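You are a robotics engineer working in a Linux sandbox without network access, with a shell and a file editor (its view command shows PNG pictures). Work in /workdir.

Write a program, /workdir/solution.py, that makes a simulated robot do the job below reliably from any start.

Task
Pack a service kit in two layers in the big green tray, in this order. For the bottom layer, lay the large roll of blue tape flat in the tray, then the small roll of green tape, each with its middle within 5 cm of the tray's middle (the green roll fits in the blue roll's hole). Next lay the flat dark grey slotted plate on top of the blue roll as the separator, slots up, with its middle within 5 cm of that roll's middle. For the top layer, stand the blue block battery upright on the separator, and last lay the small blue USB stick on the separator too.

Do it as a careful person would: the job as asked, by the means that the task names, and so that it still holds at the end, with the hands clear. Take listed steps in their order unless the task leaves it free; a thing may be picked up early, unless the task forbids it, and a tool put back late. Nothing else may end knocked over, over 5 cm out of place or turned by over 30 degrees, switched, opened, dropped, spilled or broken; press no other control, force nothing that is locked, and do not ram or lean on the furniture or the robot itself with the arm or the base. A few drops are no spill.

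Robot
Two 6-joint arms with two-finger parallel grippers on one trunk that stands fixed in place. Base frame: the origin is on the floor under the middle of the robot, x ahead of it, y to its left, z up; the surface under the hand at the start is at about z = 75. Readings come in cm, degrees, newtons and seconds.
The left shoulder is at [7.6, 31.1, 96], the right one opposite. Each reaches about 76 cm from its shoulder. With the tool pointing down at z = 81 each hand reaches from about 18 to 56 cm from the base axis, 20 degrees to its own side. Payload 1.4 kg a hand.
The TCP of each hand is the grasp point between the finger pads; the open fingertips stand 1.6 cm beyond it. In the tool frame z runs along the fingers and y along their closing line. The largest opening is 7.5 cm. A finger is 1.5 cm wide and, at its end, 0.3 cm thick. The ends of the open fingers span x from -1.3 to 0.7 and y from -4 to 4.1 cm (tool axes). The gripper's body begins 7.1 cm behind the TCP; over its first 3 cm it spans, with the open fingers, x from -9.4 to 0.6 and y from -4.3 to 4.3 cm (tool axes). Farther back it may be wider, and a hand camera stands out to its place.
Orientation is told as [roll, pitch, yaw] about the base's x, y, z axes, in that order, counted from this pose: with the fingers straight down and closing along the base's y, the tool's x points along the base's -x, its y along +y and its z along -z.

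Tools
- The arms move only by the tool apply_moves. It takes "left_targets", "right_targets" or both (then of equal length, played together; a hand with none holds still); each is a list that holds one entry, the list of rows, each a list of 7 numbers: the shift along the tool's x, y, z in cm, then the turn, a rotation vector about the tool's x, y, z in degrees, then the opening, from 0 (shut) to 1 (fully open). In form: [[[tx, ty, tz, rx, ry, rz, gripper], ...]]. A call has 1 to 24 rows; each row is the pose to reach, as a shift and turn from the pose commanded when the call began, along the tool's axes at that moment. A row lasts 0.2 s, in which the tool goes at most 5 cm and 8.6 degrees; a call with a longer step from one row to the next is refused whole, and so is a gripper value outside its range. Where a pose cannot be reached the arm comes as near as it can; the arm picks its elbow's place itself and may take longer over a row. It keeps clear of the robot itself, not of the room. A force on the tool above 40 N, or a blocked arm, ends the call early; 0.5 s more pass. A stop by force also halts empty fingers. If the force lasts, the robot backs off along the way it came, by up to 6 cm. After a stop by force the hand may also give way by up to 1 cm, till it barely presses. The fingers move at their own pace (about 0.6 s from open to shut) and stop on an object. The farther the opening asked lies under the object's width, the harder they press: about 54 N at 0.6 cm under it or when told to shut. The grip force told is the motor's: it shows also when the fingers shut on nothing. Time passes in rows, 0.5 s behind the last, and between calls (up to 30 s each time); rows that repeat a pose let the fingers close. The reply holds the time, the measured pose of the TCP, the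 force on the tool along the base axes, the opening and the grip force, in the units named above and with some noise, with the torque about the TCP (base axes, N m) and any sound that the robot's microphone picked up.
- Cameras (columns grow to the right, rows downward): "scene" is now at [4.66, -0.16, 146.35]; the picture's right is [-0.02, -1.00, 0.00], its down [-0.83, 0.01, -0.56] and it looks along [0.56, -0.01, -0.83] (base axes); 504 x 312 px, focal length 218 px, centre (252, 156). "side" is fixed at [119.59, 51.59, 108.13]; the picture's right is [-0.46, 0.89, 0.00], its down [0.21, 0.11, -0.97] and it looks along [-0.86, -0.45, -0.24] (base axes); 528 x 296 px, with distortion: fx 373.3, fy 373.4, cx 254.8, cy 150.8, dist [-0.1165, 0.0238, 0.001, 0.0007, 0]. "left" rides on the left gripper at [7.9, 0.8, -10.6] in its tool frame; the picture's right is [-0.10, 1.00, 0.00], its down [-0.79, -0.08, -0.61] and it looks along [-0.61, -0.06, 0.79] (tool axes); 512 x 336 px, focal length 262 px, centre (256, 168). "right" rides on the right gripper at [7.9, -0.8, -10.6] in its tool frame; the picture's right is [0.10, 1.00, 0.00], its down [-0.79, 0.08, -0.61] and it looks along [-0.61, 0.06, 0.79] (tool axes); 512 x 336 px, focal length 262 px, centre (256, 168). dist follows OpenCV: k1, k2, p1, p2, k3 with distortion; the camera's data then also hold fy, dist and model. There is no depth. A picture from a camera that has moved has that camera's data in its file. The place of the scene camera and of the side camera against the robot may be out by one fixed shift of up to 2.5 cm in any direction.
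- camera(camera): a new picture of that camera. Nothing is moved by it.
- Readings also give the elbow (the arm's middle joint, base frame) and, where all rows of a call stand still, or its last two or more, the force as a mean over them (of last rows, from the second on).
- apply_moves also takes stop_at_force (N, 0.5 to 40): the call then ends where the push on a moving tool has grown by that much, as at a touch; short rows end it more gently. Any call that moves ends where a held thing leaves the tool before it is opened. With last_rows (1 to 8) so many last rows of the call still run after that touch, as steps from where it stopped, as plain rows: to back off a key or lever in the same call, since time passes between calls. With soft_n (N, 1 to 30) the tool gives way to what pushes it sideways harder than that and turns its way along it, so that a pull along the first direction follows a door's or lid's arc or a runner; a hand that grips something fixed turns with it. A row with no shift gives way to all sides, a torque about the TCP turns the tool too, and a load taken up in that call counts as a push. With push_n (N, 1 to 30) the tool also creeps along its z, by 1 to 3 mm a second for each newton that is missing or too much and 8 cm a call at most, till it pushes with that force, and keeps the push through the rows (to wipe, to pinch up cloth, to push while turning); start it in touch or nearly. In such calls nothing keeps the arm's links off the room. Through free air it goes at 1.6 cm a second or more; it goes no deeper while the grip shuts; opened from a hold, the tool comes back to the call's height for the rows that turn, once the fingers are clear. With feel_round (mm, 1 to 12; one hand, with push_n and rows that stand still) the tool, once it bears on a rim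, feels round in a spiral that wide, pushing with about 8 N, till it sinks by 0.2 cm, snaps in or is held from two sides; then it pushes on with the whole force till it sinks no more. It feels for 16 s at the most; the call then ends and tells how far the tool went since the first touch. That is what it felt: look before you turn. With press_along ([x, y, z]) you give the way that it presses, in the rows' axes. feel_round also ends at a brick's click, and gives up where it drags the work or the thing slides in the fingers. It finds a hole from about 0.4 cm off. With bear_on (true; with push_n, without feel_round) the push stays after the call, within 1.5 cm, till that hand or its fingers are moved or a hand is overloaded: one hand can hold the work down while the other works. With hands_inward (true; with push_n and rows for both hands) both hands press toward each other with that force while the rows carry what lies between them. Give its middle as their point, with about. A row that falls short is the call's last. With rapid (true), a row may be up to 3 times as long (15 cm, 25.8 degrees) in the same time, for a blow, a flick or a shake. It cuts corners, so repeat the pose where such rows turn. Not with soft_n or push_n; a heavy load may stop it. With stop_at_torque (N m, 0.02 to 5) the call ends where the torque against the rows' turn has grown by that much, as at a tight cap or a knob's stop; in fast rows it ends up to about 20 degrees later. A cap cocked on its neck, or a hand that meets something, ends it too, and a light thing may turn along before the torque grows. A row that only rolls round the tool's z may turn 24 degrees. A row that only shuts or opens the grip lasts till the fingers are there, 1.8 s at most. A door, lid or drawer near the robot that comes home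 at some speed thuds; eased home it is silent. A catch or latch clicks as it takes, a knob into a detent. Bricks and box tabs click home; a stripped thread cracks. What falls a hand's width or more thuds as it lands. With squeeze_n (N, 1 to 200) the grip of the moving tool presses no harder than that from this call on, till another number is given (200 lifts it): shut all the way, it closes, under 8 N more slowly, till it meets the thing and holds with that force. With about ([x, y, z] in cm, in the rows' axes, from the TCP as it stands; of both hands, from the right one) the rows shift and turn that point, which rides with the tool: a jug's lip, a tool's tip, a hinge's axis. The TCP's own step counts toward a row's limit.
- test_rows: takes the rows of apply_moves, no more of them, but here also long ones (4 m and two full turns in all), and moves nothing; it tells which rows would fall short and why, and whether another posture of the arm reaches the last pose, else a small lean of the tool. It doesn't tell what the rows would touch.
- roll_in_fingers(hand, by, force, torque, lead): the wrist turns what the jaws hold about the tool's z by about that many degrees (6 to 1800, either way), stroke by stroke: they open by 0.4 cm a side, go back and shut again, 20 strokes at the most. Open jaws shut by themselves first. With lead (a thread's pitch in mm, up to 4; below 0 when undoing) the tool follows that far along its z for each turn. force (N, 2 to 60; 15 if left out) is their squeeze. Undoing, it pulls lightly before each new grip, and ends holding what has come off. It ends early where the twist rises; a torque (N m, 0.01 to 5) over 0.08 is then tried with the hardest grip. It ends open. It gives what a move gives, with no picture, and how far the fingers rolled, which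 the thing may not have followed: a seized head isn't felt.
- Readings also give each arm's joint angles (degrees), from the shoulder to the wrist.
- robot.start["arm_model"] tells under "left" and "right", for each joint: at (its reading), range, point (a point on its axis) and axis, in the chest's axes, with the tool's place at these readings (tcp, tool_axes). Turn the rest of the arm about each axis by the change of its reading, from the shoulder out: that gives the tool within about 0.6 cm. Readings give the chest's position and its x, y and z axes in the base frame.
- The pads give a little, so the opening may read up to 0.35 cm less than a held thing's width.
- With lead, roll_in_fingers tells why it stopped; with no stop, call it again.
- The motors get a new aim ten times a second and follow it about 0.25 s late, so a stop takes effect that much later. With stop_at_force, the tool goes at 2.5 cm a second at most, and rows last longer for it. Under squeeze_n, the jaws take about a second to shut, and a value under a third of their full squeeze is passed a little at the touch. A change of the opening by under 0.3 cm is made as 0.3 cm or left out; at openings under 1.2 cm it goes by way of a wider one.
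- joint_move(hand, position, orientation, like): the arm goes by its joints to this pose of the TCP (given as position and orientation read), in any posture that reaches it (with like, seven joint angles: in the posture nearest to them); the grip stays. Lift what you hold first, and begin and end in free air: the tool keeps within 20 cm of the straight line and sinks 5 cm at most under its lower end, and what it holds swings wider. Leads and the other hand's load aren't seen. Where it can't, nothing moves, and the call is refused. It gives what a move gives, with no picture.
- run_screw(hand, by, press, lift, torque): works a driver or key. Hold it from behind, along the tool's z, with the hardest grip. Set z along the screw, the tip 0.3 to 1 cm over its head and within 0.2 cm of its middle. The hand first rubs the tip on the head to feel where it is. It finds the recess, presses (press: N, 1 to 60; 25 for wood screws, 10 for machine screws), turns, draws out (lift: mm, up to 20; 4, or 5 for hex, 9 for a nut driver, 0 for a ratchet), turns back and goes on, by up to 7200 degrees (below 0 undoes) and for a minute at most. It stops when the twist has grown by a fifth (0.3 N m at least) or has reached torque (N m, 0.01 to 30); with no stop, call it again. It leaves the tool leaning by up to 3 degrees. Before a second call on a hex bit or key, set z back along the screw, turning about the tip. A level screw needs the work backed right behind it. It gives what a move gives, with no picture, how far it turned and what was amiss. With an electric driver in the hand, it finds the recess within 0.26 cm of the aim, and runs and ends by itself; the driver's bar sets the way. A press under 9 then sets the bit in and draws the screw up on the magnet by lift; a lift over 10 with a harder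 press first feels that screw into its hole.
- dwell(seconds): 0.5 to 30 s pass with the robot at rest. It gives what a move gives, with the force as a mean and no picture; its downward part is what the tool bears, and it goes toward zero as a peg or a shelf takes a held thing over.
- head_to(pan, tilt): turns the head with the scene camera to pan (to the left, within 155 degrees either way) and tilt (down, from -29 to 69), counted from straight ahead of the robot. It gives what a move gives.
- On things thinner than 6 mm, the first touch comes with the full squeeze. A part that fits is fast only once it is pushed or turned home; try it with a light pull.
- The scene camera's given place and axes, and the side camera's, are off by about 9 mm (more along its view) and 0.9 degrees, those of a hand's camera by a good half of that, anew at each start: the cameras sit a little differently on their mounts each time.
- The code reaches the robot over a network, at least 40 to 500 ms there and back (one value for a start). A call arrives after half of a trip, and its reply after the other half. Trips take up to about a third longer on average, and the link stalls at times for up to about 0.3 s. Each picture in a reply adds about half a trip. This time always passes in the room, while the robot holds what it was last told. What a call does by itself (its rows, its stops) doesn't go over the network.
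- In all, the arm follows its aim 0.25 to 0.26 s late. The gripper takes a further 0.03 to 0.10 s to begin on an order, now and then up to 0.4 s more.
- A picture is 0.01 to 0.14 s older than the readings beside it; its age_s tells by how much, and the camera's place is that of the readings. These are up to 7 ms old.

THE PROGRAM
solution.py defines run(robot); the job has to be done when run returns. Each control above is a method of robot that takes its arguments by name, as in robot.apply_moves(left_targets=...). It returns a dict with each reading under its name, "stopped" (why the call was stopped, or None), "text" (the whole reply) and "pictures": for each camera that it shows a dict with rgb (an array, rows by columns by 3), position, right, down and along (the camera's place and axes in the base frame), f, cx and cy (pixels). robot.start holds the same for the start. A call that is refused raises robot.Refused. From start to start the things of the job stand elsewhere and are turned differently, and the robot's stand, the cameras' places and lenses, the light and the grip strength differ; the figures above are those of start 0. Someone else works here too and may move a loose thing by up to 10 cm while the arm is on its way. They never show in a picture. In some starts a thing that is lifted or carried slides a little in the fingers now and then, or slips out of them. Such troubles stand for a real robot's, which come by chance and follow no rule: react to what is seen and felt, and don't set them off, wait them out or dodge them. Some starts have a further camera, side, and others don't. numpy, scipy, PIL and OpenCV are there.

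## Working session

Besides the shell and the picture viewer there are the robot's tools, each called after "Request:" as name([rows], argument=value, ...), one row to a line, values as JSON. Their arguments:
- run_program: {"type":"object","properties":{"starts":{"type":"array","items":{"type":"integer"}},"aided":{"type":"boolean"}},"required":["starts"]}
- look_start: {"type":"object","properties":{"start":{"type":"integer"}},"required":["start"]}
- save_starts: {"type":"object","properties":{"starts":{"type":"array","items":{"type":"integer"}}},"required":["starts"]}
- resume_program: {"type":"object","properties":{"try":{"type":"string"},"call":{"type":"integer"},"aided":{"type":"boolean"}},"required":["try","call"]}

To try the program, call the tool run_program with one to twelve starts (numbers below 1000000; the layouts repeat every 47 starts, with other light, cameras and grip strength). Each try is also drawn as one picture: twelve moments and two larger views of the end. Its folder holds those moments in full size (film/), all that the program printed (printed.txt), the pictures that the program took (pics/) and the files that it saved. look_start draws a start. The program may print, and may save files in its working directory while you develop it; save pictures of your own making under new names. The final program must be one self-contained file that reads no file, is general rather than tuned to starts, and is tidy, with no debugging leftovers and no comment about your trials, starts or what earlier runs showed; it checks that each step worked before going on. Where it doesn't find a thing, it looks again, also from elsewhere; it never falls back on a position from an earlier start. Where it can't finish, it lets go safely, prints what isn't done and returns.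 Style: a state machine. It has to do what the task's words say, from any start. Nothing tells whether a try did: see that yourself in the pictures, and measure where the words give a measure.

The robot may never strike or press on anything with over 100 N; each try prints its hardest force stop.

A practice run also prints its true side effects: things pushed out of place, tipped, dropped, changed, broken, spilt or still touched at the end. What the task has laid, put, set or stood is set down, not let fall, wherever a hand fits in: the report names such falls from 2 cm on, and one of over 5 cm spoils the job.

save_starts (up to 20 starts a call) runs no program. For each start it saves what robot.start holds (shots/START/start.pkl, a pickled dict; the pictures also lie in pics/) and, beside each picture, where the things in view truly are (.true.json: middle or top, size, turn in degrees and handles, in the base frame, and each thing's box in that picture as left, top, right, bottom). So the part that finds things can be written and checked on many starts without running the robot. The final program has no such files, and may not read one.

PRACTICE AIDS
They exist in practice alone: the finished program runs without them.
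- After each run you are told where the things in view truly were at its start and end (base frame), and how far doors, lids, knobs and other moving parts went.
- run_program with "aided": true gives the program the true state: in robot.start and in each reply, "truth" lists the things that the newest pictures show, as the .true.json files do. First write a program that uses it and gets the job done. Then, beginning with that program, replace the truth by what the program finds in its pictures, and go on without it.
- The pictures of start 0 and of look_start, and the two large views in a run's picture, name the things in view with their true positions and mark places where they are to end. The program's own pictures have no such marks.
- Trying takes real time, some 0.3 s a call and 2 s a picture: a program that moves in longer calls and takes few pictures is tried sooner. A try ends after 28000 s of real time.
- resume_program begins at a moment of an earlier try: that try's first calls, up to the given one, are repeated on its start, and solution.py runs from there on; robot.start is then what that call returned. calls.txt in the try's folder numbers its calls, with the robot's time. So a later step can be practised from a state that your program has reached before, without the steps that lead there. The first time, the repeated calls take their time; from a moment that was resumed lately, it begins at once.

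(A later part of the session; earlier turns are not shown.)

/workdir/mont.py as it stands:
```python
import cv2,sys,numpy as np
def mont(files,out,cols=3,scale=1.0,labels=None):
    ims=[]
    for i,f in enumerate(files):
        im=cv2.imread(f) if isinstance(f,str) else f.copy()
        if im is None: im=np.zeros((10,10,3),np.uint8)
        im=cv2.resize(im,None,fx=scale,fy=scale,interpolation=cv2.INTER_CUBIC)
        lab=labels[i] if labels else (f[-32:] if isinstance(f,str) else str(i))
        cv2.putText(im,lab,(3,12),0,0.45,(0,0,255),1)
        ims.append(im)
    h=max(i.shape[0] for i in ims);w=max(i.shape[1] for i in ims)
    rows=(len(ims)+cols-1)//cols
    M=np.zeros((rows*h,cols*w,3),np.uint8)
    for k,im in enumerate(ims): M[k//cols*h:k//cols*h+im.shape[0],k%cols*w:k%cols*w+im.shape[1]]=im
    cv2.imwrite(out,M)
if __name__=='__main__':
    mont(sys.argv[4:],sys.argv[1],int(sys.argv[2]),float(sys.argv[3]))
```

Request:
run_program(starts=[41,88,46,42,43], aided=true)

```text
start 41: the program ran to its end; ended at 858 s after 390 calls; force stops 0; side effects: none; picture: runs/030_start41/film.png
truly, at the start (base frame, cm): masking tape middle [63.9, 31.0, 76.2], turned 179.0 degrees; pass crate top [45.4, 7.5, 75.4], turned -1.0 degrees; insulating tape middle [44.6, 47.0, 75.9], turned 172.0 degrees; memory tray middle [35.2, -28.4, 75.5], turned 92.0 degrees; block battery middle [65.1, -11.9, 77.4], turned 93.0 degrees; usb stick middle [75.5, -12.2, 75.4], turned -170.0 degrees; pass tray middle [45.4, 7.5, 78.5], turned -1.0 degrees
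truly, at the end (base frame, cm): masking tape middle [44.0, 5.1, 76.6], turned 137.0 degrees; pass crate top [45.4, 7.5, 75.4], turned -1.0 degrees; insulating tape middle [43.4, 4.8, 76.3], turned 114.0 degrees; memory tray middle [43.7, 4.7, 78.4], turned 68.0 degrees; block battery middle [46.7, 7.3, 81.3], turned 161.0 degrees; usb stick middle [76.9, -9.8, 75.4], turned -177.0 degrees; bench brush middle [60.0, -33.0, 76.7], turned -90.0 degrees; lot book middle [60.5, -47.0, 75.3], turned -90.0 degrees
truly, parts that move: parts scale tare button slides from 0 (shut) to 2 (open) mm: -0 at the start, -0 to -0 on the way, -0 at the end
1x battery, tug: the right arm does not follow its aim | 1x battery, tug: the right hand is held up | 19x USB stick, plan: there is no way to get at it | 1x Not done: the USB stick is not packed.

start 88: the program ran to its end; ended at 856 s after 401 calls; force stops 0; side effects: none; picture: runs/030_start88/film.png
truly, at the start (base frame, cm): masking tape middle [63.9, 31.0, 76.2], turned 179.0 degrees; pass crate top [45.4, 7.5, 75.4], turned -1.0 degrees; insulating tape middle [44.6, 47.0, 75.9], turned 172.0 degrees; memory tray middle [35.2, -28.4, 75.5], turned 92.0 degrees; block battery middle [65.1, -11.9, 77.4], turned 93.0 degrees; usb stick middle [75.5, -12.2, 75.4], turned -170.0 degrees; pass tray middle [45.4, 7.5, 78.5], turned -1.0 degrees; bench brush middle [60.0, -33.0, 76.7], turned -90.0 degrees
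truly, at the end (base frame, cm): masking tape middle [43.7, 5.7, 76.6], turned 134.0 degrees; pass crate top [45.4, 7.5, 75.4], turned -1.0 degrees; insulating tape middle [43.7, 6.0, 76.3], turned 116.0 degrees; memory tray middle [43.8, 5.1, 78.4], turned 64.0 degrees; block battery middle [46.9, 7.4, 81.3], turned 154.0 degrees; usb stick middle [79.9, -11.1, 75.4], turned -156.0 degrees; bench brush middle [60.0, -33.0, 76.7], turned -90.0 degrees; lot book middle [60.5, -47.0, 75.3], turned -90.0 degrees
truly, parts that move: parts scale tare button slides from 0 (shut) to 2 (open) mm: -0 at the start, -0 to -0 on the way, -0 at the end
1x green roll, grasp: it is no longer where it was | 2x battery, tug: the right arm does not follow its aim | 1x battery, tug: the right hand is held up | 20x USB stick, plan: there is no way to get at it | 1x Not done: the USB stick is not packed.

start 46: the program ran to its end; ended at 369 s after 253 calls; force stops 0; side effects: none; picture: runs/030_start46/film.png
truly, at the start (base frame, cm): masking tape middle [72.1, 36.1, 76.2], turned -159.0 degrees; pass crate top [51.3, 12.1, 75.4], turned 179.0 degrees; insulating tape middle [48.2, 50.6, 75.9], turned -24.0 degrees; memory tray middle [40.5, -22.4, 75.5], turned -24.0 degrees; block battery middle [58.6, -23.1, 77.4], turned 141.0 degrees; usb stick middle [60.9, -11.7, 75.4], turned -16.0 degrees; pass tray middle [51.3, 12.1, 78.5], turned 179.0 degrees; bench brush middle [65.0, -33.0, 76.7], turned -90.0 degrees
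truly, at the end (base frame, cm): masking tape middle [49.7, 9.7, 76.6], turned 157.0 degrees; pass crate top [51.3, 12.1, 75.4], turned 179.0 degrees; insulating tape middle [49.4, 9.4, 76.3], turned -71.0 degrees; memory tray middle [49.3, 9.5, 78.4], turned 65.0 degrees; block battery middle [52.3, 12.0, 81.3], turned -145.0 degrees; usb stick middle [45.4, 8.3, 79.4], turned -2.0 degrees

start 42: the program ran to its end; ended at 531 s after 339 calls; force stops 0; side effects: none; picture: runs/030_start42/film.png
truly, at the start (base frame, cm): masking tape middle [59.3, 37.7, 76.2], turned -71.0 degrees; pass crate top [50.1, 0.1, 75.4], turned -94.0 degrees; insulating tape middle [36.7, 34.2, 75.9], turned 8.0 degrees; memory tray middle [44.4, -37.1, 75.5], turned -155.0 degrees; block battery middle [62.1, -34.2, 77.4], turned -152.0 degrees; usb stick middle [70.9, -18.8, 75.4], turned 125.0 degrees; pass tray middle [50.1, 0.1, 78.5], turned -94.0 degrees; bench brush middle [65.0, -43.0, 76.7], turned -90.0 degrees
truly, at the end (base frame, cm): masking tape middle [48.7, 1.0, 76.6], turned -104.0 degrees; pass crate top [50.0, 2.5, 75.4], turned -93.0 degrees; insulating tape middle [48.9, 1.3, 76.3], turned -55.0 degrees; memory tray middle [48.7, 1.0, 78.4], turned -150.0 degrees; block battery middle [52.2, 1.1, 81.3], turned -151.0 degrees; usb stick middle [50.2, -1.2, 79.4], turned 134.0 degrees; bench brush middle [65.0, -43.0, 76.7], turned -90.0 degrees

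start 43: the program ran to its end; ended at 882 s after 524 calls; force stops 0; side effects: none; picture: runs/030_start43/film.png
truly, at the start (base frame, cm): masking tape middle [52.0, 42.8, 76.2], turned 26.0 degrees; pass crate top [45.9, 8.5, 75.4], turned -96.0 degrees; insulating tape middle [36.7, 49.0, 75.9], turned 13.0 degrees; memory tray middle [36.3, -28.1, 75.5], turned 142.0 degrees; block battery middle [52.3, -20.1, 77.4], turned 52.0 degrees; usb stick middle [68.0, -3.5, 75.4], turned 53.0 degrees; pass tray middle [45.9, 8.5, 78.5], turned -96.0 degrees
truly, at the end (base frame, cm): masking tape middle [46.4, 4.9, 76.6], turned -7.0 degrees; pass crate top [46.7, 7.4, 75.4], turned -92.0 degrees; insulating tape middle [46.3, 5.4, 76.3], turned -31.0 degrees; memory tray middle [46.7, 4.4, 78.4], turned -145.0 degrees; block battery middle [48.3, 7.5, 81.3], turned 34.0 degrees; usb stick middle [44.0, 3.8, 79.4], turned 104.0 degrees; bench brush middle [60.0, -33.0, 76.7], turned -90.0 degrees; lot book middle [60.5, -47.0, 75.3], turned -90.0 degrees
truly, parts that move: parts scale tare button slides from 0 (shut) to 2 (open) mm: -0 at the start, -0 to -0 on the way, -0 at the end
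1x green roll, grasp: it is no longer where it was
```

Request:
save_starts(starts=[36,37,38,39,40,41,42,43,44,45,46])

```text
shots/36: start.pkl, pics/000_scene.true.json, pics/000_right.true.json, pics/000_left.true.json, pics/000_side.true.json
shots/37: start.pkl, pics/000_scene.true.json, pics/000_right.true.json, pics/000_left.true.json, pics/000_side.true.json
shots/38: start.pkl, pics/000_scene.true.json, pics/000_right.true.json, pics/000_left.true.json, pics/000_side.true.json
shots/39: start.pkl, pics/000_scene.true.json, pics/000_right.true.json, pics/000_left.true.json, pics/000_side.true.json
shots/40: start.pkl, pics/000_scene.true.json, pics/000_right.true.json, pics/000_left.true.json, pics/000_side.true.json
shots/41: start.pkl, pics/000_scene.true.json, pics/000_right.true.json, pics/000_left.true.json, pics/000_side.true.json
shots/42: start.pkl, pics/000_scene.true.json, pics/000_right.true.json, pics/000_left.true.json, pics/000_side.true.json
shots/43: start.pkl, pics/000_scene.true.json, pics/000_right.true.json, pics/000_left.true.json, pics/000_side.true.json
shots/44: start.pkl, pics/000_scene.true.json, pics/000_right.true.json, pics/000_left.true.json, pics/000_side.true.json
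shots/45: start.pkl, pics/000_scene.true.json, pics/000_right.true.json, pics/000_left.true.json, pics/000_side.true.json
shots/46: start.pkl, pics/000_scene.true.json, pics/000_right.true.json, pics/000_left.true.json, pics/000_side.true.json
```

```bash
cd /workdir && python3 - <<'E'
import cv2
from mont import mont
ns=[192,197,216,221,228,233,247,252,265,291,294,328]
mont([cv2.imread(f'runs/029_start41/pics/{n}_right.png') for n in ns],'v/a.png',3,0.9,[str(n) for n in ns])
E
```

```text
(no output)
```

View /workdir/v/a.png

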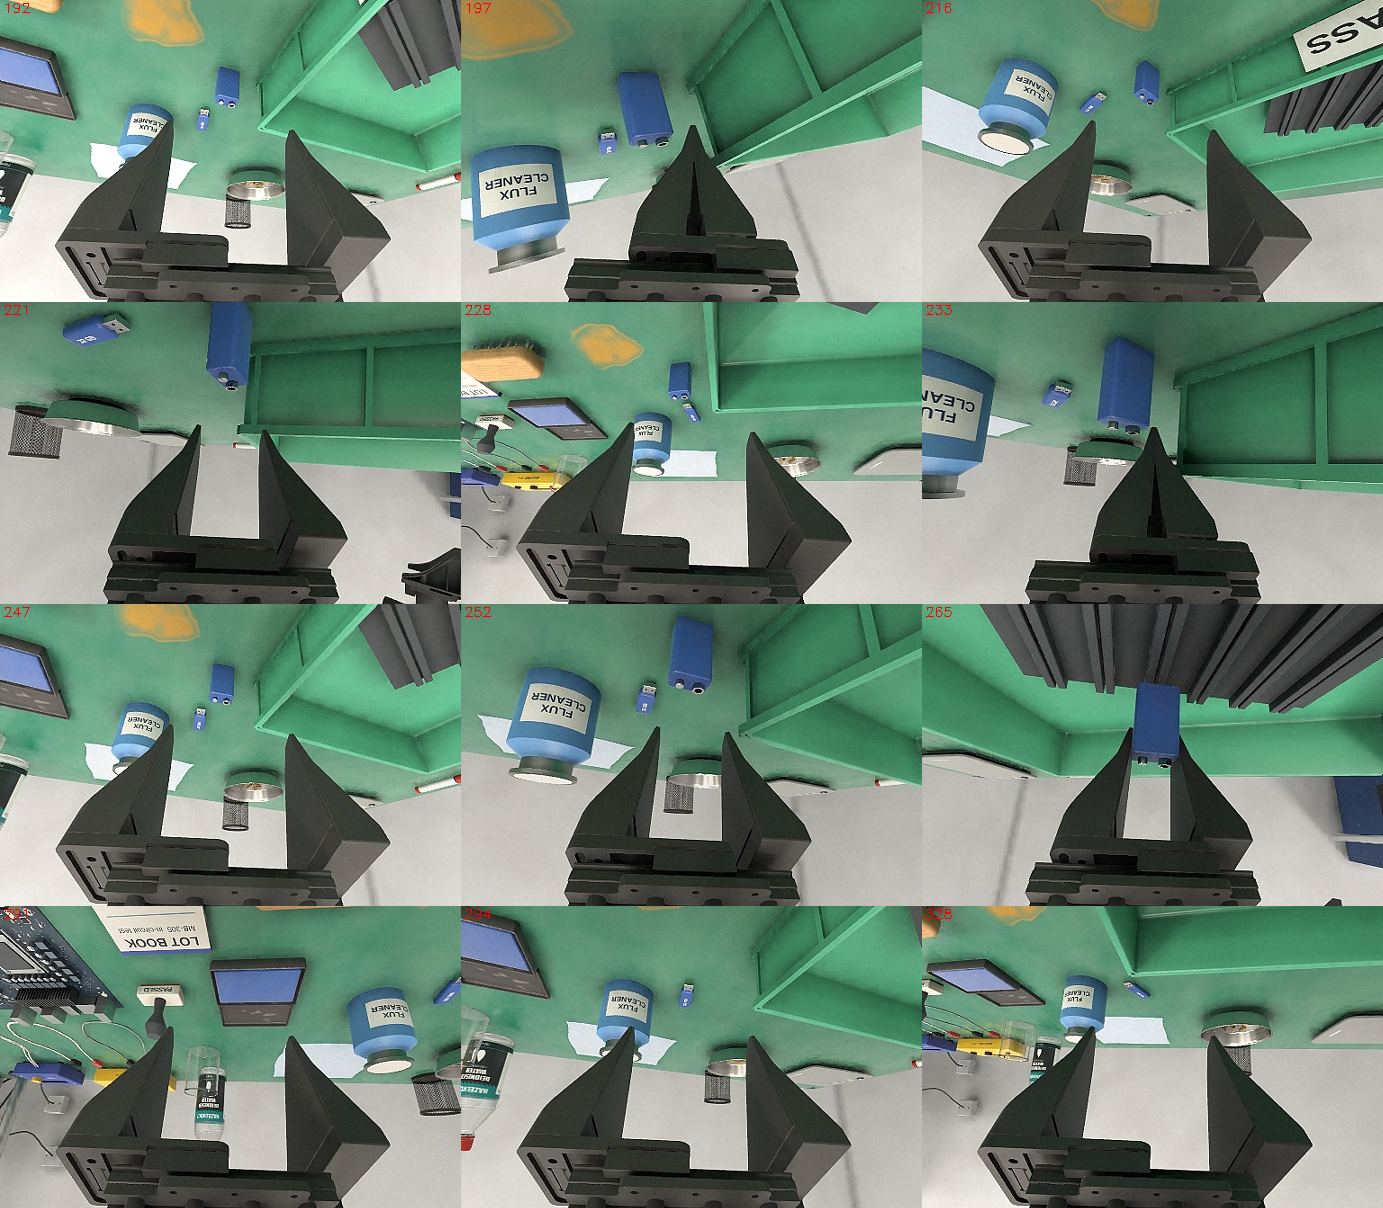

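```bash
cd /workdir && ls && wc -l src/* && cat build.sh && cat lg.sh && ./lg.sh 030 41 "PLAN battery" | cut -c1-220 | head -120
```

```text
build.sh
calls.py
dev.py
devlib.py
ed.py
exp1.py
exp2.py
exp3.py
exp4.py
exp5.py
exp6.py
fake.py
lg.sh
mont.py
moved.py
moved2.py
old
pics
replay.py
runs
shots
solution.py
src
start0
t1.py
t10.py
t11.py
t12.py
t13.py
t14.py
t15.py
t16.py
t17.py
t18.py
t19.py
t2.py
t20.py
t21.py
t22.py
t22b.py
t23.py
t24.py
t25.py
t26.py
t27.py
t28.py
t29.py
t3.py
t30.py
t31.py
t32.py
t33.py
t34.py
t35.py
t4.py
t40.py
t41.py
t42.py
t43.py
t44.py
t45.py
t46.py
t47.py
t48.py
t49.py
t5.py
t50.py
t51.py
t52.py
t53.py
t54.py
t55.py
t6.py
t7.py
t8.py
t9.py
tab.py
tab2.py
tch.py
tdn.py
tr.py
v
  178 src/a_geometry.py
  186 src/b_vision.py
  343 src/c_shapes.py
  296 src/d_search.py
  227 src/e_arm.py
  138 src/f_plan.py
  324 src/g_job.py
   76 src/z_dev.py
 1768 total
#!/bin/bash
cd /workdir
if [ "$1" = final ]; then cat src/[a-y]_*.py > solution.py; else cat src/[a-z]_*.py $1 > solution.py; fi
python3 -c "import solution" && wc -l solution.py
#!/bin/bash
# lg.sh run start from-pattern [to-pattern]
sed -n "/$3/,/${4:-^NEVER}/p" runs/$1_start$2/log.txt | grep -v "measure head.*True\|grip 7.50" | sed 's/  */ /g' | cut -c1-210
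[152] PLAN battery
[152] tug cost 7.73 [ 63.43 -10.26 76.63] [ 2.75 -4.76 0. ] lean 40.00 [13.54 64.52 60.24 16.09 69.12 3.09]
[152] TUG battery
[156] confirm battery True 0.94/1.0/0.93/0 [ 65.45 -11.87 77.4 ] yaw -86 tilt 0 ERR [ 0.35 0.03 -0. ] yaw -179 truetilt 0
[161] settle [-0.09 -0.3 -0.8 ]
[167] PRINT battery, tug: the right arm does not follow its aim
[167] RECOVER battery
[167] SURVEY battery
[170] INSPECT battery
[174] measure hand battery True 1.00/1.0/0.93/0 [ 65.25 -11.77 77.4 ] yaw -84 tilt 0 ERR [ 0.15 0.33 -0. ] yaw 178 truetilt 0
[174] PLAN battery
[174] tug cost 7.98 [ 64.45 -10.04 76.55] [-0. -5.5 0. ] lean 45.00 [ 16.12 60.14 71.56 1.58 73.7 -16.98]
[174] TUG battery
[178] confirm battery True 0.95/0.9/0.98/0 [ 65.37 -11.61 77.4 ] yaw -82 tilt 0 ERR [ 0.27 0.49 -0. ] yaw -180 truetilt 0
[183] PRINT battery, tug: the right hand is held up
[183] RECOVER battery
[183] SURVEY battery
[187] INSPECT battery
[191] measure hand battery True 1.00/1.0/0.97/0 [ 65.32 -12.04 77.4 ] yaw -82 tilt 0 ERR [ 0.32 0.16 -0. ] yaw 176 truetilt 0
[191] PLAN battery
[191] plan right cost 5.26 lean 35.00 w 2.60 open 4.20 skew 12.00 q [16.97 64.8 52.76 23.35 87.88 -3.18] [ 40.85 46.15 78.45 19.27 74.86 -22.85] place [-3. 1.75 2.9 ]
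[191] GRASP battery
[195] confirm battery True 1.00/1.0/0.99/0 [ 65.38 -12.15 77.4 ] yaw -78 tilt 0 ERR [0.38 0.05 0. ] yaw 180 truetilt 0
[196] settle [-0.08 0.08 -0.02]
[197] settle [0.12 0.03 0.01]
[198] grip 0.00 2.69
[198] CARRY battery
[201] SET_DOWN battery
[203] heldfit 0.92/0.6/0.84/0 d [ 0.1 -0.04 -3.63 -0. 0.06 -0.11] [46.83 6.93 84.3 ] yaw -27 tilt 0 ERR [ 0.13 0.53 -0.1 ] yaw -178 truetilt 0
[203] measure hand slotted plate True 0.98/0.5/0.46/0 [43.82 5.12 78.4 ] yaw -113 tilt 0 ERR [0.12 0.42 0. ] yaw 179 truetilt 0
[204] settle [-0.01 -0.01 -0.17]
[206] heldfit 0.95/0.6/0.85/0 d [-0.04 -0.23 -1.31 0. 0.04 -0.03] [46.61 7.26 82.64] yaw -24 tilt 0 ERR [ 0.21 0.46 -0.16] yaw -179 truetilt 1
[206] measure hand slotted plate True 0.99/0.4/0.48/0 [43.87 5.09 78.4 ] yaw -113 tilt 0 ERR [0.17 0.39 0. ] yaw 179 truetilt 0
[209] settle [ 0.03 -0.03 0.1 ]
[219] touch [ 1.79 -1.07 0.23 0.27 0.4 -0.09]
[220] grip 4.17 4.17
[221] VERIFY battery
[226] measure hand slotted plate True 0.96/0.7/0.60/0 [43.87 4.81 78.4 ] yaw -112 tilt 0 ERR [0.17 0.11 0. ] yaw 180 truetilt 0
[226] measure hand battery True 1.00/1.0/0.93/0 [46.86 7.39 81.3 ] yaw -20 tilt 0 ERR [0.16 0.09 0. ] yaw 179 truetilt 0
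[226] SURVEY battery
[229] INSPECT USB stick
[232] measure hand USB stick False none [ 74.8 -42.16 75.45]
[232] INSPECT USB stick
[235] measure hand USB stick True 0.93/1.0/0.92/0 [ 76.32 -11.89 75.45] yaw -169 tilt 0 ERR [0.82 0.31 0.05] yaw 1 truetilt 0
[235] PLAN USB stick
[235] tug cost 21.46 [ 72.16 -14.91 76.35] [4.76 2.75 0. ] lean 55.00 [ 9.57 67.59 72.52 -14.13 62.01 -111.95]
[235] TUG USB stick
[240] confirm USB stick True 1.00/1.0/0.78/0 [ 75.73 -12.37 75.45] yaw -170 tilt 0 ERR [ 0.23 -0.17 0.05] yaw 0 truetilt 0
[242] settle [-0.04 -0.02 0.18]
[252] touch [ 0.32 -0.41 0.38 0.15 0.03 -0.5 ]
[253] SURVEY USB stick
[257] INSPECT USB stick
[261] measure hand USB stick True 0.93/1.0/0.96/0 [ 76.79 -10.68 75.45] yaw -175 tilt 0 ERR [0.29 0.32 0.05] yaw 0 truetilt 0
[261] PLAN USB stick
[261] tug cost 26.99 [ 72.78 -13.73 76.24] [4.76 2.75 0. ] lean 60.00 [ 10.03 70.14 72.22 -21.61 59.95 -109.64]
[261] TUG USB stick
[265] confirm USB stick True 0.93/1.0/0.69/0 [ 76.7 -11.05 75.45] yaw -174 tilt 0 ERR [ 0.2 -0.05 0.05] yaw 1 truetilt 0
[267] settle [-0. -0.01 0.14]
[281] touch [ 0.44 -1.33 0.37 0.28 0.1 -0.51]
[282] SURVEY USB stick
[286] INSPECT USB stick
[290] measure hand USB stick True 0.95/1.0/0.92/0 [77.6 -9.65 75.45] yaw -178 tilt 0 ERR [0.7 0.15 0.05] yaw -1 truetilt 0
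[293] measure hand USB stick False none [77.6 -9.65 75.45]
[293] INSPECT USB stick
[296] measure hand USB stick False none [ 74.8 -42.16 75.45]
[296] INSPECT USB stick
[299] measure hand USB stick True 0.90/1.0/0.86/0 [77.88 -9.54 75.45] yaw -177 tilt 0 ERR [0.98 0.26 0.05] yaw -0 truetilt 0
[299] PLAN USB stick
[299] PRINT USB stick, plan: there is no way to get at it
[299] RECOVER USB stick
[299] SURVEY USB stick
[301] INSPECT USB stick
[304] measure hand USB stick True 0.95/1.0/0.91/0 [77.46 -9.45 75.45] yaw -177 tilt 0 ERR [0.56 0.35 0.05] yaw -0 truetilt 0
[304] PLAN USB stick
[304] PRINT USB stick, plan: there is no way to get at it
[304] RECOVER USB stick
[304] SURVEY USB stick
[306] INSPECT USB stick
[309] measure hand USB stick True 0.93/1.0/0.95/0 [77.16 -9.41 75.45] yaw -176 tilt 0 ERR [0.26 0.39 0.05] yaw 1 truetilt 0
[309] PLAN USB stick
[309] PRINT USB stick, plan: there is no way to get at it
[309] RECOVER USB stick
[309] SURVEY USB stick
[311] INSPECT USB stick
[314] measure hand USB stick True 0.95/1.0/0.89/0 [77.61 -9.66 75.45] yaw -177 tilt 0 ERR [0.71 0.14 0.05] yaw -0 truetilt 0
[314] PLAN USB stick
[314] PRINT USB stick, plan: there is no way to get at it
[314] RECOVER USB stick
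[314] SURVEY USB stick
[316] INSPECT USB stick
[319] measure hand USB stick True 1.00/1.0/0.90/0 [77.42 -9.48 75.45] yaw -177 tilt 0 ERR [0.52 0.32 0.05] yaw 0 truetilt 0
[319] PLAN USB stick
[319] PRINT USB stick, plan: there is no way to get at it
[319] RECOVER USB stick
[319] SURVEY USB stick
[321] INSPECT USB stick
[324] measure hand USB stick True 0.93/1.0/0.98/0 [76.98 -9.45 75.45] yaw -176 tilt 0 ERR [0.08 0.35 0.05] yaw 1 truetilt 0
[324] PLAN USB stick
[324] PRINT USB stick, plan: there is no way to get at it
[324] RECOVER USB stick
[324] SURVEY USB stick
[326] INSPECT USB stick
[329] measure hand USB stick True 0.90/1.0/0.86/0 [77.7 -9.63 75.45] yaw -177 tilt 0 ERR [0.8 0.17 0.05] yaw -0 truetilt 0
[329] PLAN USB stick
[329] PRINT USB stick, plan: there is no way to get at it
[329] RECOVER USB stick
[329] SURVEY USB stick
[331] INSPECT USB stick
[334] measure hand USB stick True 1.00/1.0/0.92/0 [77.6 -9.48 75.45] yaw -177 tilt 0 ERR [0.7 0.32 0.05] yaw 0 truetilt 0
[334] PLAN USB stick
[334] PRINT USB stick, plan: there is no way to get at it
[334] RECOVER USB stick
[334] SURVEY USB stick
[336] INSPECT USB stick
[339] measure hand USB stick True 0.93/1.0/0.98/0 [77.13 -9.44 75.45] yaw -177 tilt 0 ERR [0.23 0.36 0.05] yaw 0 truetilt 0
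[339] PLAN USB stick
[339] PRINT USB stick, plan: there is no way to get at it
[339] RECOVER USB stick
[339] SURVEY USB stick
[341] INSPECT USB stick
```

```bash
cd /workdir && cat src/f_plan.py
```

```text
# ------------------------------------------------------------------------------------- planning

@dataclass
class Move:
    arm: Arm
    grip: Grips
    place: np.ndarray  # where the thing goes, in its base's frame if it has one
    base: Thing
    cost: float

    @property
    def goal(self):
        return self.base.pose @ self.place if self.base else self.place


@dataclass
class Stroke:
    start: np.ndarray  # the tool's pose
    drag: np.ndarray  # the shift that it makes from there
    cost: float


def cheapest(*choices):
    return min(filter(None, choices), key=lambda choice: choice.cost, default=None)


def tool_costs(bench, arm, tools, openings, thing, *supports):
    """How awkward each tool pose is; infinite where it's out of reach or the hand would bump.

    The hand may touch the thing, and the fingertips also its supports.
    """
    slack = np.minimum(arm.slack(tools), arm.slack(shift(z=9) @ tools) + 1.2)
    costs, fine = np.full(len(tools), np.inf), slack > 0.5
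    tools, outline = tools[fine], arm.outline(np.broadcast_to(openings, fine.shape)[fine])
    points, tips = apply(tools, outline), outline[..., 2] > -3
    room = np.minimum(bench.distance(points, thing), points[..., 2] - BENCH - 0.5)
    room[tips] = bench.distance(points[tips], thing, *supports)
    sure = (room - 0.05 * length(outline)).min(1)
    cramped = np.where(room.min(1) > 0.25, np.maximum(1.7 - sure, 0) ** 2 + 8 * np.maximum(0.4 - sure, 0), np.inf)
    wrist = abs(arm.joints(tools)[0][:, 4:] - [90, 0])
    strained = np.maximum(1.5 - slack[fine], 0) + (wrist / 150 + np.maximum(wrist - [30, 75], 0) ** 2 / 400).sum(1)
    line_of_sight = apply(tools, np.linspace(arm.mount[:3, 3], FINGERTIP * Z, 14))
    blind = (bench.distance(line_of_sight, thing, *supports) < 0.2).any(1)
    costs[fine] = cramped + strained + 1.5 * blind + np.sqrt(bench.in_clutter(points).sum(1))
    return costs


def repeat_costs(thing, tools):
    """Costs that keep tool poses from being tried on a thing over and over."""
    return sum(1.5 * (abs(tools - tried) < [0.25, 0.25, 0.25, 2.5]).all((1, 2)) for tried in thing.tried)


def best_pairing(bench, arm, thing, grips, places, place_costs, base):
    """The handiest of all moves that some grips and places make, or None."""
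    grips = grips[(tilt(places[:1, None] @ grips.hold) > 112).any(0)][:250]
    grip, place = grid(np.arange(len(grips.cost)), np.arange(len(places))).astype(int)
    tools = places[place] @ grips.hold[grip]
    costs = grips.cost[grip] + np.broadcast_to(place_costs, len(places))[place]
    chosen = np.argsort(costs + 3 * np.maximum(1.5 - arm.slack(tools), 0))[:3000]
    grip, place = grip[chosen], place[chosen]
    openings = np.minimum(grips[grip].width + thing.shape.release, FULL_OPENING)
    costs = costs[chosen] + tool_costs(bench, arm, tools[chosen], openings, thing, base, bench.green)
    if not np.isfinite(costs).any():
        return None
    best = costs.argmin()
    frame = base.pose if base else np.eye(4)
    return Move(arm, grips[grip[best]], inverse(frame) @ places[place[best]], base, costs[best])


def plan_move(bench, arm, thing):
    """The handiest move into the kit, or to a spare place if that saves much trouble, or None."""
    grips = thing.shape.grips(thing.pose)
    tools = thing.pose @ grips.approach
    grips.cost += tool_costs(bench, arm, tools, grips.opening, thing, *bench.under(thing)) + repeat_costs(thing, tools)
    grips = grips[np.argsort(grips.cost)[:np.isfinite(grips.cost).sum()]]
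    grips = grips[np.sort(np.unique(grips.hold.round(2), axis=0, return_index=True)[1])]
    move = best_pairing(bench, arm, thing, grips, *bench.places(thing), thing.base)
    for attitude, detour in zip(thing.shape.stopovers, np.array([4, 8, 8]) + 6 * thing.set_down):
        if not move or move.cost > grips.cost[0] + detour:
            places, costs = bench.spare_places(arm, thing, attitude)
            move = cheapest(move, best_pairing(bench, arm, thing, grips, places, costs + detour, None))
    return move


def plan_tug(bench, arm, thing, way):
    """The handiest stroke in which the shut fingertips drag a thing one way, or None.

    Its cost includes that of the move which is possible afterwards.
    """
    aside, lean, roll = grid(np.arange(-45, 46, 7.5), np.arange(0, 66, 5), np.arange(-90, 91, 30))
    hands = hand_pose(bearing(thing.pose[:3, 3] - arm.base) + aside, lean) @ turn(Z, roll) @ shift(z=-FINGERTIP)
    solid, (gap, height) = apply(thing.pose, thing.shape.solid), thing.shape.tug_from
    ray = solid[length(solid - arm.base).argmin()] - np.outer(np.arange(0, 25, 0.2), way)
    x, y, _ = ray[(thing.distance(ray + np.arange(-10, 10, 0.5)[:, None, None] * Z).min(0) > gap).argmax()]
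    starts = shift(x, y, thing.corners()[:, 2].min() + height) @ hands
    drags = shift(*np.outer(way, np.linspace(0, 5.5, 4)))
    costs = np.max([tool_costs(bench, arm, drag @ starts, 0.0, thing) for drag in drags], 0) / 2
    overlap = -thing.distance(apply(starts, arm.outline(0.0))).min(1)
    costs += repeat_costs(thing, starts) + lean / 100 + 5 * ramp(overlap, 0.2, 0.8)
    moved = replace(thing, pose=drags[-1] @ thing.pose)
    outline = apply(moved.pose, thing.shape.hull)
    if not np.isfinite(costs).any() or bench.distance(outline, thing).min() < 0.5:
        return None
    later = plan_move(bench, arm, moved)
    costs += later.cost if later else length(moved.pose[:3, 3] - arm.base) / 5
    costs += np.ptp(outline[:, 2]) + 4 * thing.shape.large + 2 * bench.in_clutter(outline + Z).any()
    return Stroke(starts[costs.argmin()], drags[-1], costs.min())


def plan_slide(bench, arm, leftwards):
    """The handiest stroke that slides the tray 3 cm along the bench, or None."""
    tray, way = bench.tray.pose, Y * (3 if leftwards else -3)
    grips = TRAY.grips(tray)
    starts, drag = tray @ grips.approach, shift(*way)
    costs = grips.cost + tool_costs(bench, arm, starts, grips.opening, None) + repeat_costs(bench.tray, starts) / 2
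    costs += abs(np.cross((starts - tray)[:, :3, 3], way)[:, 2]) / 12
    costs[arm.slack(drag @ starts) < 1] = np.inf
    walls = apply(drag @ tray, box_frame(TRAY.half - Z, (40, 30, 2)))
    if not np.isfinite(costs).any() or bench.in_clutter(walls[walls[:, 0] > walls[:, 0].min() + 5]).sum() > 3:
        return None
    return Stroke(starts[costs.argmin()], drag, costs.min())


def plan_look(bench, arm, thing, pose, swing=0.0):
    """A tool pose from which the hand's camera has a free view of a thing at some pose."""
    target = pose[:3, 3]
    aside, lean, higher = grid(np.arange(-90, 91, 15), np.arange(-10, 46, 5), (0, 3, 6))
    turns = hand_pose(bearing(target - arm.base) + aside, lean)
    rays = turns[:, :3, :3] @ unit(np.array([-0.42, 0, 1]))
    eyes = target + rays / rays[:, 2:] * (17 + 0.9 * thing.shape.half.max() + higher[:, None])
    tools = shift(*(eyes - turns[:, :3, :3] @ arm.mount[:3, 3]).T) @ turns
    points = apply(tools, arm.outline(FULL_OPENING))
    too_low = np.maximum(bench.safe_height + 1.5 - points[..., 2].min(1), 2 - bench.distance(points).min(1))
    costs = (abs(aside - swing) / 45 + abs(lean - 10) / 15 + higher / 4 + 8 * bench.hidden(thing, pose, eyes)
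             + 20 * np.maximum(too_low, 0) + 20 * np.maximum(0.8 - arm.slack(tools), 0))
    return arm.raised(tools[costs.argmin()], arm.outline(FULL_OPENING), bench.safe_height)
```

```bash
cd /workdir && cat src/g_job.py
```

```text
# -------------------------------------------------------------------------------- state machine

MOST_ATTEMPTS = 20  # for each thing
MOST_SLIDES = 4  # of the tray, to make room
AWKWARD = 5  # the cost of a move from which on other ways are weighed
CRAMPED = 11  # and from which on the tray has to give way
NUMERICAL_TROUBLES = ValueError, IndexError, cv2.error  # what a picture without anything to go by may cause


class State(Enum):
    SURVEY = auto()
    INSPECT = auto()
    PLAN = auto()
    SLIDE_TRAY = auto()
    TUG = auto()
    GRASP = auto()
    CARRY = auto()
    SET_DOWN = auto()
    VERIFY = auto()
    RECOVER = auto()
    FINISH = auto()
    DONE = auto()


class Job:
    """Each state is a method of the same name that returns the next state or raises a Setback."""

    def __init__(self, robot):
        self.robot = robot
        self.arms = [Arm(robot, side) for side in MIRROR]
        self.head = Head(robot, self.arms)
        self.bench = Bench()
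        self.arm, self.thing = self.arms[0], self.bench.kit[0]
        self.spots = []  # poses at which the thing is still to be looked for
        self.moves = []  # the move under way, and those to fall back on with the thing in hand
        self.stroke = None  # the tug or slide under way
        self.tray_home = None  # where the tray stood before it had to give way
        self.held = None  # the thing's pose in the tool frame while it is gripped

    def run(self):
        state = State.SURVEY
        while state is not State.DONE:
            try:
                state = getattr(self, state.name.lower())()
            except (Setback, self.robot.Refused, *NUMERICAL_TROUBLES) as trouble:
                print(f"{self.thing.name}, {state.name.lower()}: {trouble}")
                state = State.DONE if state is State.FINISH else State.RECOVER
        for thing in self.bench.kit:
            if not thing.packed:
                print(f"Not done: the {thing.name} is not packed.")

    def survey(self):
        """With the arms aside, check the tray and what is in it, and find likely places of the next thing."""
        bench = self.bench
        self.thing.attempts += 1
        if self.thing.attempts > MOST_ATTEMPTS + 3 * self.thing.packed:
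            return State.FINISH
        self.park(*self.arms)
        view = self.find_tray()
        for thing in [bench.plate] if bench.plate.packed else [bench.blue, bench.green, bench.plate]:
            pose = bench.search(view, thing, *((thing.pose, 14, STRICT) if thing.packed else (*WORK_AREA, LENIENT)))
            if pose is not None and (not thing.packed or apart(pose, thing.pose) > 2.5):
                thing.pose, thing.packed = pose, False
        bench.note_clutter(view)
        for thing in bench.kit:
            thing.packed = thing.packed and bench.in_place(thing)
            if not thing.packed:
                self.thing, self.spots = thing, bench.spots(view, thing)
                return State.INSPECT
        return State.FINISH

    def inspect(self):
        """Measure the thing from close by at the next likely place."""
        if len(self.spots) == 0:
            self.thing.attempts += 3
            raise Setback("it is not to be found")
        bench, thing, spot, self.spots = self.bench, self.thing, self.spots[0], self.spots[1:]
        self.take_arm(self.arm_for(spot))
        view = self.look_at(spot)
        if not bench.locate(view, thing, spot, 15):
            searched = np.where(bench.in_sight(view, thing, self.spots), 12, 1.5 + thing.shape.half.max())
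            thing.pose, self.spots = None, self.spots[apart(self.spots, spot) > searched]
            return State.INSPECT
        if apart(thing.pose, spot) > 4 and not bench.locate(self.look_at(thing.pose), thing, thing.pose, 4):
            return State.INSPECT
        if not self.head.aligned:
            self.align_head()
        bench.overview.hide(thing.corners(0.5))
        thing.packed = bench.in_place(thing)
        return State.SURVEY if thing.packed else State.PLAN

    def plan(self):
        """Choose the arm and its move; a thing that is awkward to grip on the bench is freed first."""
        bench, thing = self.bench, self.thing
        choice = plan_move(bench, self.arm, thing)
        if not choice or choice.cost > AWKWARD:
            choice = cheapest(*(plan_move(bench, arm, thing) for arm in self.arms))
        on_bench = bench.floor(thing, thing.pose[None, :3, 3])[0] == BENCH
        if not choice or choice.cost > AWKWARD and on_bench and not thing.set_down:
            choice = cheapest(choice, *(plan_tug(bench, self.arm, thing, way) for way in circle(12)))
        by_tray = on_bench and bench.tray.distance(thing.corners()).min() < 6
        slides = len(bench.tray.tried)
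        if (not choice or choice.cost > CRAMPED + 4 * slides) and by_tray and slides < MOST_SLIDES:
            self.stroke = plan_slide(bench, self.arm, leftwards=bench.tray.pose[1, 3] > thing.pose[1, 3])
            if self.stroke:
                return State.SLIDE_TRAY
        if not choice:
            thing.set_down = bench.in_place(replace(thing, set_down=True))  # if it has slipped into its place, it stays
            raise Setback("there is no way to get at it")
        if isinstance(choice, Stroke):
            self.stroke = choice
            return State.TUG
        self.moves = [choice, choice, replace(choice, place=thing.pose, base=None)]
        if choice.arm is not self.arm:
            self.take_arm(choice.arm)
            bench.locate(self.look_at(thing.pose), copy(thing), thing.pose, 4)
        return State.GRASP

    def slide_tray(self):
        """Take the tray by its wall and slide it a little."""
        arm, tray, stroke = self.arm, self.bench.tray, self.stroke
        if not tray.tried:
            self.tray_home = tray.pose
        tray.tried.append(stroke.start)
        arm.opening = TRAY.opening
        arm.travel(shift(z=3) @ stroke.start, self.bench.safe_height)
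        arm.settle(stroke.start, tolerance=0.25)
        arm.grip(0)
        if abs(arm.width - TRAY.wall) > 0.55:
            raise Setback("the fingers did not get hold of the tray")
        arm.haul(stroke.drag[:3, 3], step=0.4)
        arm.trace([arm.reading], pace=1.0)
        arm.grip(TRAY.opening)
        return State.SURVEY

    def tug(self):
        """Drag a thing that is hard to grip where it lies."""
        arm, thing, stroke = self.arm, self.thing, self.stroke
        thing.tried.append(stroke.start)
        planned, arm.opening = thing.pose, 0.0
        self.hover(shift(z=3) @ stroke.start)
        start = shift(*(thing.pose - planned)[:3, 3]) @ stroke.start
        arm.settle(shift(z=1) @ start, tolerance=0.2)
        if arm.touch_down(start) > 1:
            raise Setback("the fingers do not get down to it")
        eased = shift(z=0.7) @ arm.aim  # so that the fingertips barely press on the bench
        arm.trace([eased, stroke.drag @ eased], pace=0.6)
        thing.pose = stroke.drag @ thing.pose
        return State.SURVEY

    def grasp(self):
        arm, thing, grip = self.arm, self.thing, self.moves[0].grip
        thing.tried.append(thing.pose @ grip.approach)
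        arm.opening = grip.opening
        self.hover(shift(z=grip.depth + 1.8) @ thing.pose @ grip.approach)
        goal = thing.pose @ grip.approach
        arm.settle(shift(z=grip.depth + 0.7) @ goal, tolerance=0.25)
        if thing.shape.thin:
            arm.settle(shift(z=0.5) @ goal, tolerance=0.2)
            arm.touch_down(goal, beyond=0.0 if self.bench.plate in self.bench.under(thing) else 1.2)
        else:
            arm.settle(goal, tolerance=0.2)
        arm.grip(0)
        if abs(arm.width - grip.width) > 0.9:
            raise Setback("the fingers did not get hold of it")
        self.held = inverse(shift(z=arm.tool[2, 3] - goal[2, 3]) @ thing.pose @ grip.hold) @ thing.pose
        thing.pose, thing.handled = None, True
        for later in self.bench.kit[self.bench.kit.index(thing):]:
            later.set_down = False
        return State.CARRY

    def carry(self):
        above = shift(z=self.rim_height() + 2.8) @ self.moves[0].goal @ inverse(self.held)
        self.arm.travel(above, self.bench.safe_height, apply(self.held, self.thing.shape.hull))
        return State.SET_DOWN

    def set_down(self):
        for above, base_in_view in ((1.2, True), (0.6, False)):
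            goal = self.sight_place(base_in_view)
            self.arm.settle(shift(z=self.rim_height() + above) @ goal)
        if abs(self.arm.touch_down(goal)) > 1.1:
            raise Setback("it does not come to rest at the height of its place")
        self.let_go()
        return State.VERIFY

    def verify(self):
        """Look whether the thing lies as it should, and whether the others of its layer still do."""
        bench, thing = self.bench, self.thing
        view = self.look_at(thing.pose)
        layer = bench.kit[:2] if thing in bench.kit[:2] else bench.kit[2:]
        for other in layer:
            if other is thing or other.packed and self.moves[0].base:
                before = other.pose
                found = bench.locate(view, other, before, 8)
                other.packed = found and apart(other.pose, before) < 1.2 and bench.in_place(other)
        if self.moves[0].base and not thing.packed:
            raise Setback("it needs another look")
        return State.SURVEY

    def recover(self):
        """Go on with a thing that is still in hand; else let go or note where it fell, and begin anew."""
        bench, arm, thing = self.bench, self.arm, self.thing
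        if self.held is None:
            if arm.opening == 0 and arm.width > 0.15:
                arm.grip(arm.width + thing.shape.release)
            return State.SURVEY
        arm.pause()
        if arm.width < 0.6:
            thing.pose, self.held = bench.below(thing, arm.tool @ self.held), None
            return State.SURVEY
        self.moves = self.moves[1:]
        if self.moves:
            return State.CARRY
        try:
            arm.touch_down(bench.below(thing, arm.tool @ self.held) @ inverse(self.held))
        finally:
            self.let_go()
        return State.SURVEY

    def finish(self):
        """Take the hands away. A tray that had to give way by more than a little is slid back."""
        tray = self.bench.tray
        self.park(*self.arms)
        if 1 < len(tray.tried) <= 2 * MOST_SLIDES:
            self.bench.note_clutter(self.find_tray())
            self.stroke = plan_slide(self.bench, self.arm, leftwards=self.tray_home[1, 3] > tray.pose[1, 3])
            if self.stroke and abs(self.tray_home[1, 3] - tray.pose[1, 3]) > 2:
                return State.SLIDE_TRAY
        return State.DONE

    def arm_for(self, pose):
        """The arm at work if a place is in easy reach of it, else the nearer one."""
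        return min(self.arms, key=lambda arm: (max(length(pose[:3, 3] - arm.base), 60), arm is not self.arm))

    def park(self, *arms):
        for arm in arms:
            if length((arm.tool - arm.rest)[:3, 3]) > 4:
                arm.travel(arm.rest, self.bench.safe_height)
            arm.calibration.revert()

    def take_arm(self, arm):
        self.arm = arm
        self.park(*(other for other in self.arms if other is not arm))

    def look_at(self, pose):
        """A view of the thing at some pose, from another side with each attempt."""
        arm, swing = self.arm, (0, 45, -45)[self.thing.attempts % 3]
        arm.travel(plan_look(self.bench, arm, self.thing, pose, swing), self.bench.safe_height)
        if arm.opening < FULL_OPENING:
            arm.grip(FULL_OPENING)
        return arm.view()

    def hover(self, tool):
        """Go to a pose just over the thing and measure it once more from there."""
        self.arm.travel(tool, self.bench.safe_height)
        if not self.bench.confirm(self.arm.view(), self.thing):
            raise Setback("it is no longer where it was")

    def rim_height(self):
        """How far the held thing has to be let down inside another."""
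        return 2 * BLUE_ROLL.half[2] if self.thing is self.bench.green and self.moves[0].base else 0.0

    def sight_place(self, base_in_view):
        """Measure how the thing sits in the hand and where its base is; gives the tool's goal."""
        bench, arm, shape, move = self.bench, self.arm, self.thing.shape, self.moves[0]
        view = arm.view()
        if arm.width < 0.6:
            raise Setback("it has slipped out")
        expected = arm.tool @ self.held
        trials = [(expected, GRIPPED, 0)] + [(shift(z=-0.7 * steps) @ expected, SLID, 0.1) for steps in range(5)]
        found = best_fit(view, shape, trials, IN_HAND, calibrate=False)
        if found:
            self.held = inverse(arm.tool) @ found.pose
        view.hide(apply(arm.tool @ self.held, shape.hull), 4)
        if move.base and self.thing not in (bench.blue, bench.plate):
            before = move.base.pose
            bench.hide_walls(view, before)
            found = bench.locate(view, move.base, before, 12)
            if base_in_view and not found or apart(move.base.pose, before) > 2.5:
                raise Setback(f"the {move.base.name} is not where it was")
        room_for_finger = 0.42 * np.sign(self.held[1, 3]) * (self.rim_height() > 0)
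        return move.goal @ inverse(self.held) @ shift(y=room_for_finger)

    def let_go(self):
        arm, thing = self.arm, self.thing
        thing.pose, thing.set_down, self.held = arm.tool @ self.held, True, None
        if thing is self.bench.stick:  # the fingertips are level with its underside and would catch as they open
            arm.haul(0.3 * Z, step=0.25)
        arm.grip(arm.width + thing.shape.release)
        clear = arm.raised(arm.tool, arm.outline(arm.width), thing.corners()[:, 2].max() + 1.5)
        arm.trace([shift(*(clear - arm.tool)[:3, 3]) @ arm.aim], pace=1.0)

    def find_tray(self):
        """Gives a view from the head with the tray in it.

        If it has moved, what is packed goes along, and the top layer has to be looked at again.
        """
        bench, before = self.bench, self.bench.tray.pose
        for pan in (0, 20, -20):
            view = self.head.view(pan)
            if bench.locate(view, bench.tray, WORK_AREA[0] if before is None else before, 40, count=12):
                break
        else:
            raise Setback("the tray is not to be seen")
        for thing in bench.known():
            if thing.packed and apart(carried := bench.tray.pose @ inverse(before) @ thing.pose, thing.pose) > 1:
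                thing.pose, thing.packed = carried, thing.shape.large
        return view

    def align_head(self):
        """Correct the head camera's place by the thing that a hand's camera has just measured."""
        seen = copy(self.thing)
        if seen.shape.large and self.bench.locate(self.head.view(), seen, seen.pose, 6):
            error = (self.thing.pose - seen.pose)[:3, 3] * [1, 1, 0]
            self.head.align(error)
            self.bench.overview.camera = shift(*error) @ self.bench.overview.camera
            for thing in self.bench.known(self.thing):
                thing.pose = thing.pose if thing.packed else shift(*error) @ thing.pose


def run(robot):
    Job(robot).run()
```

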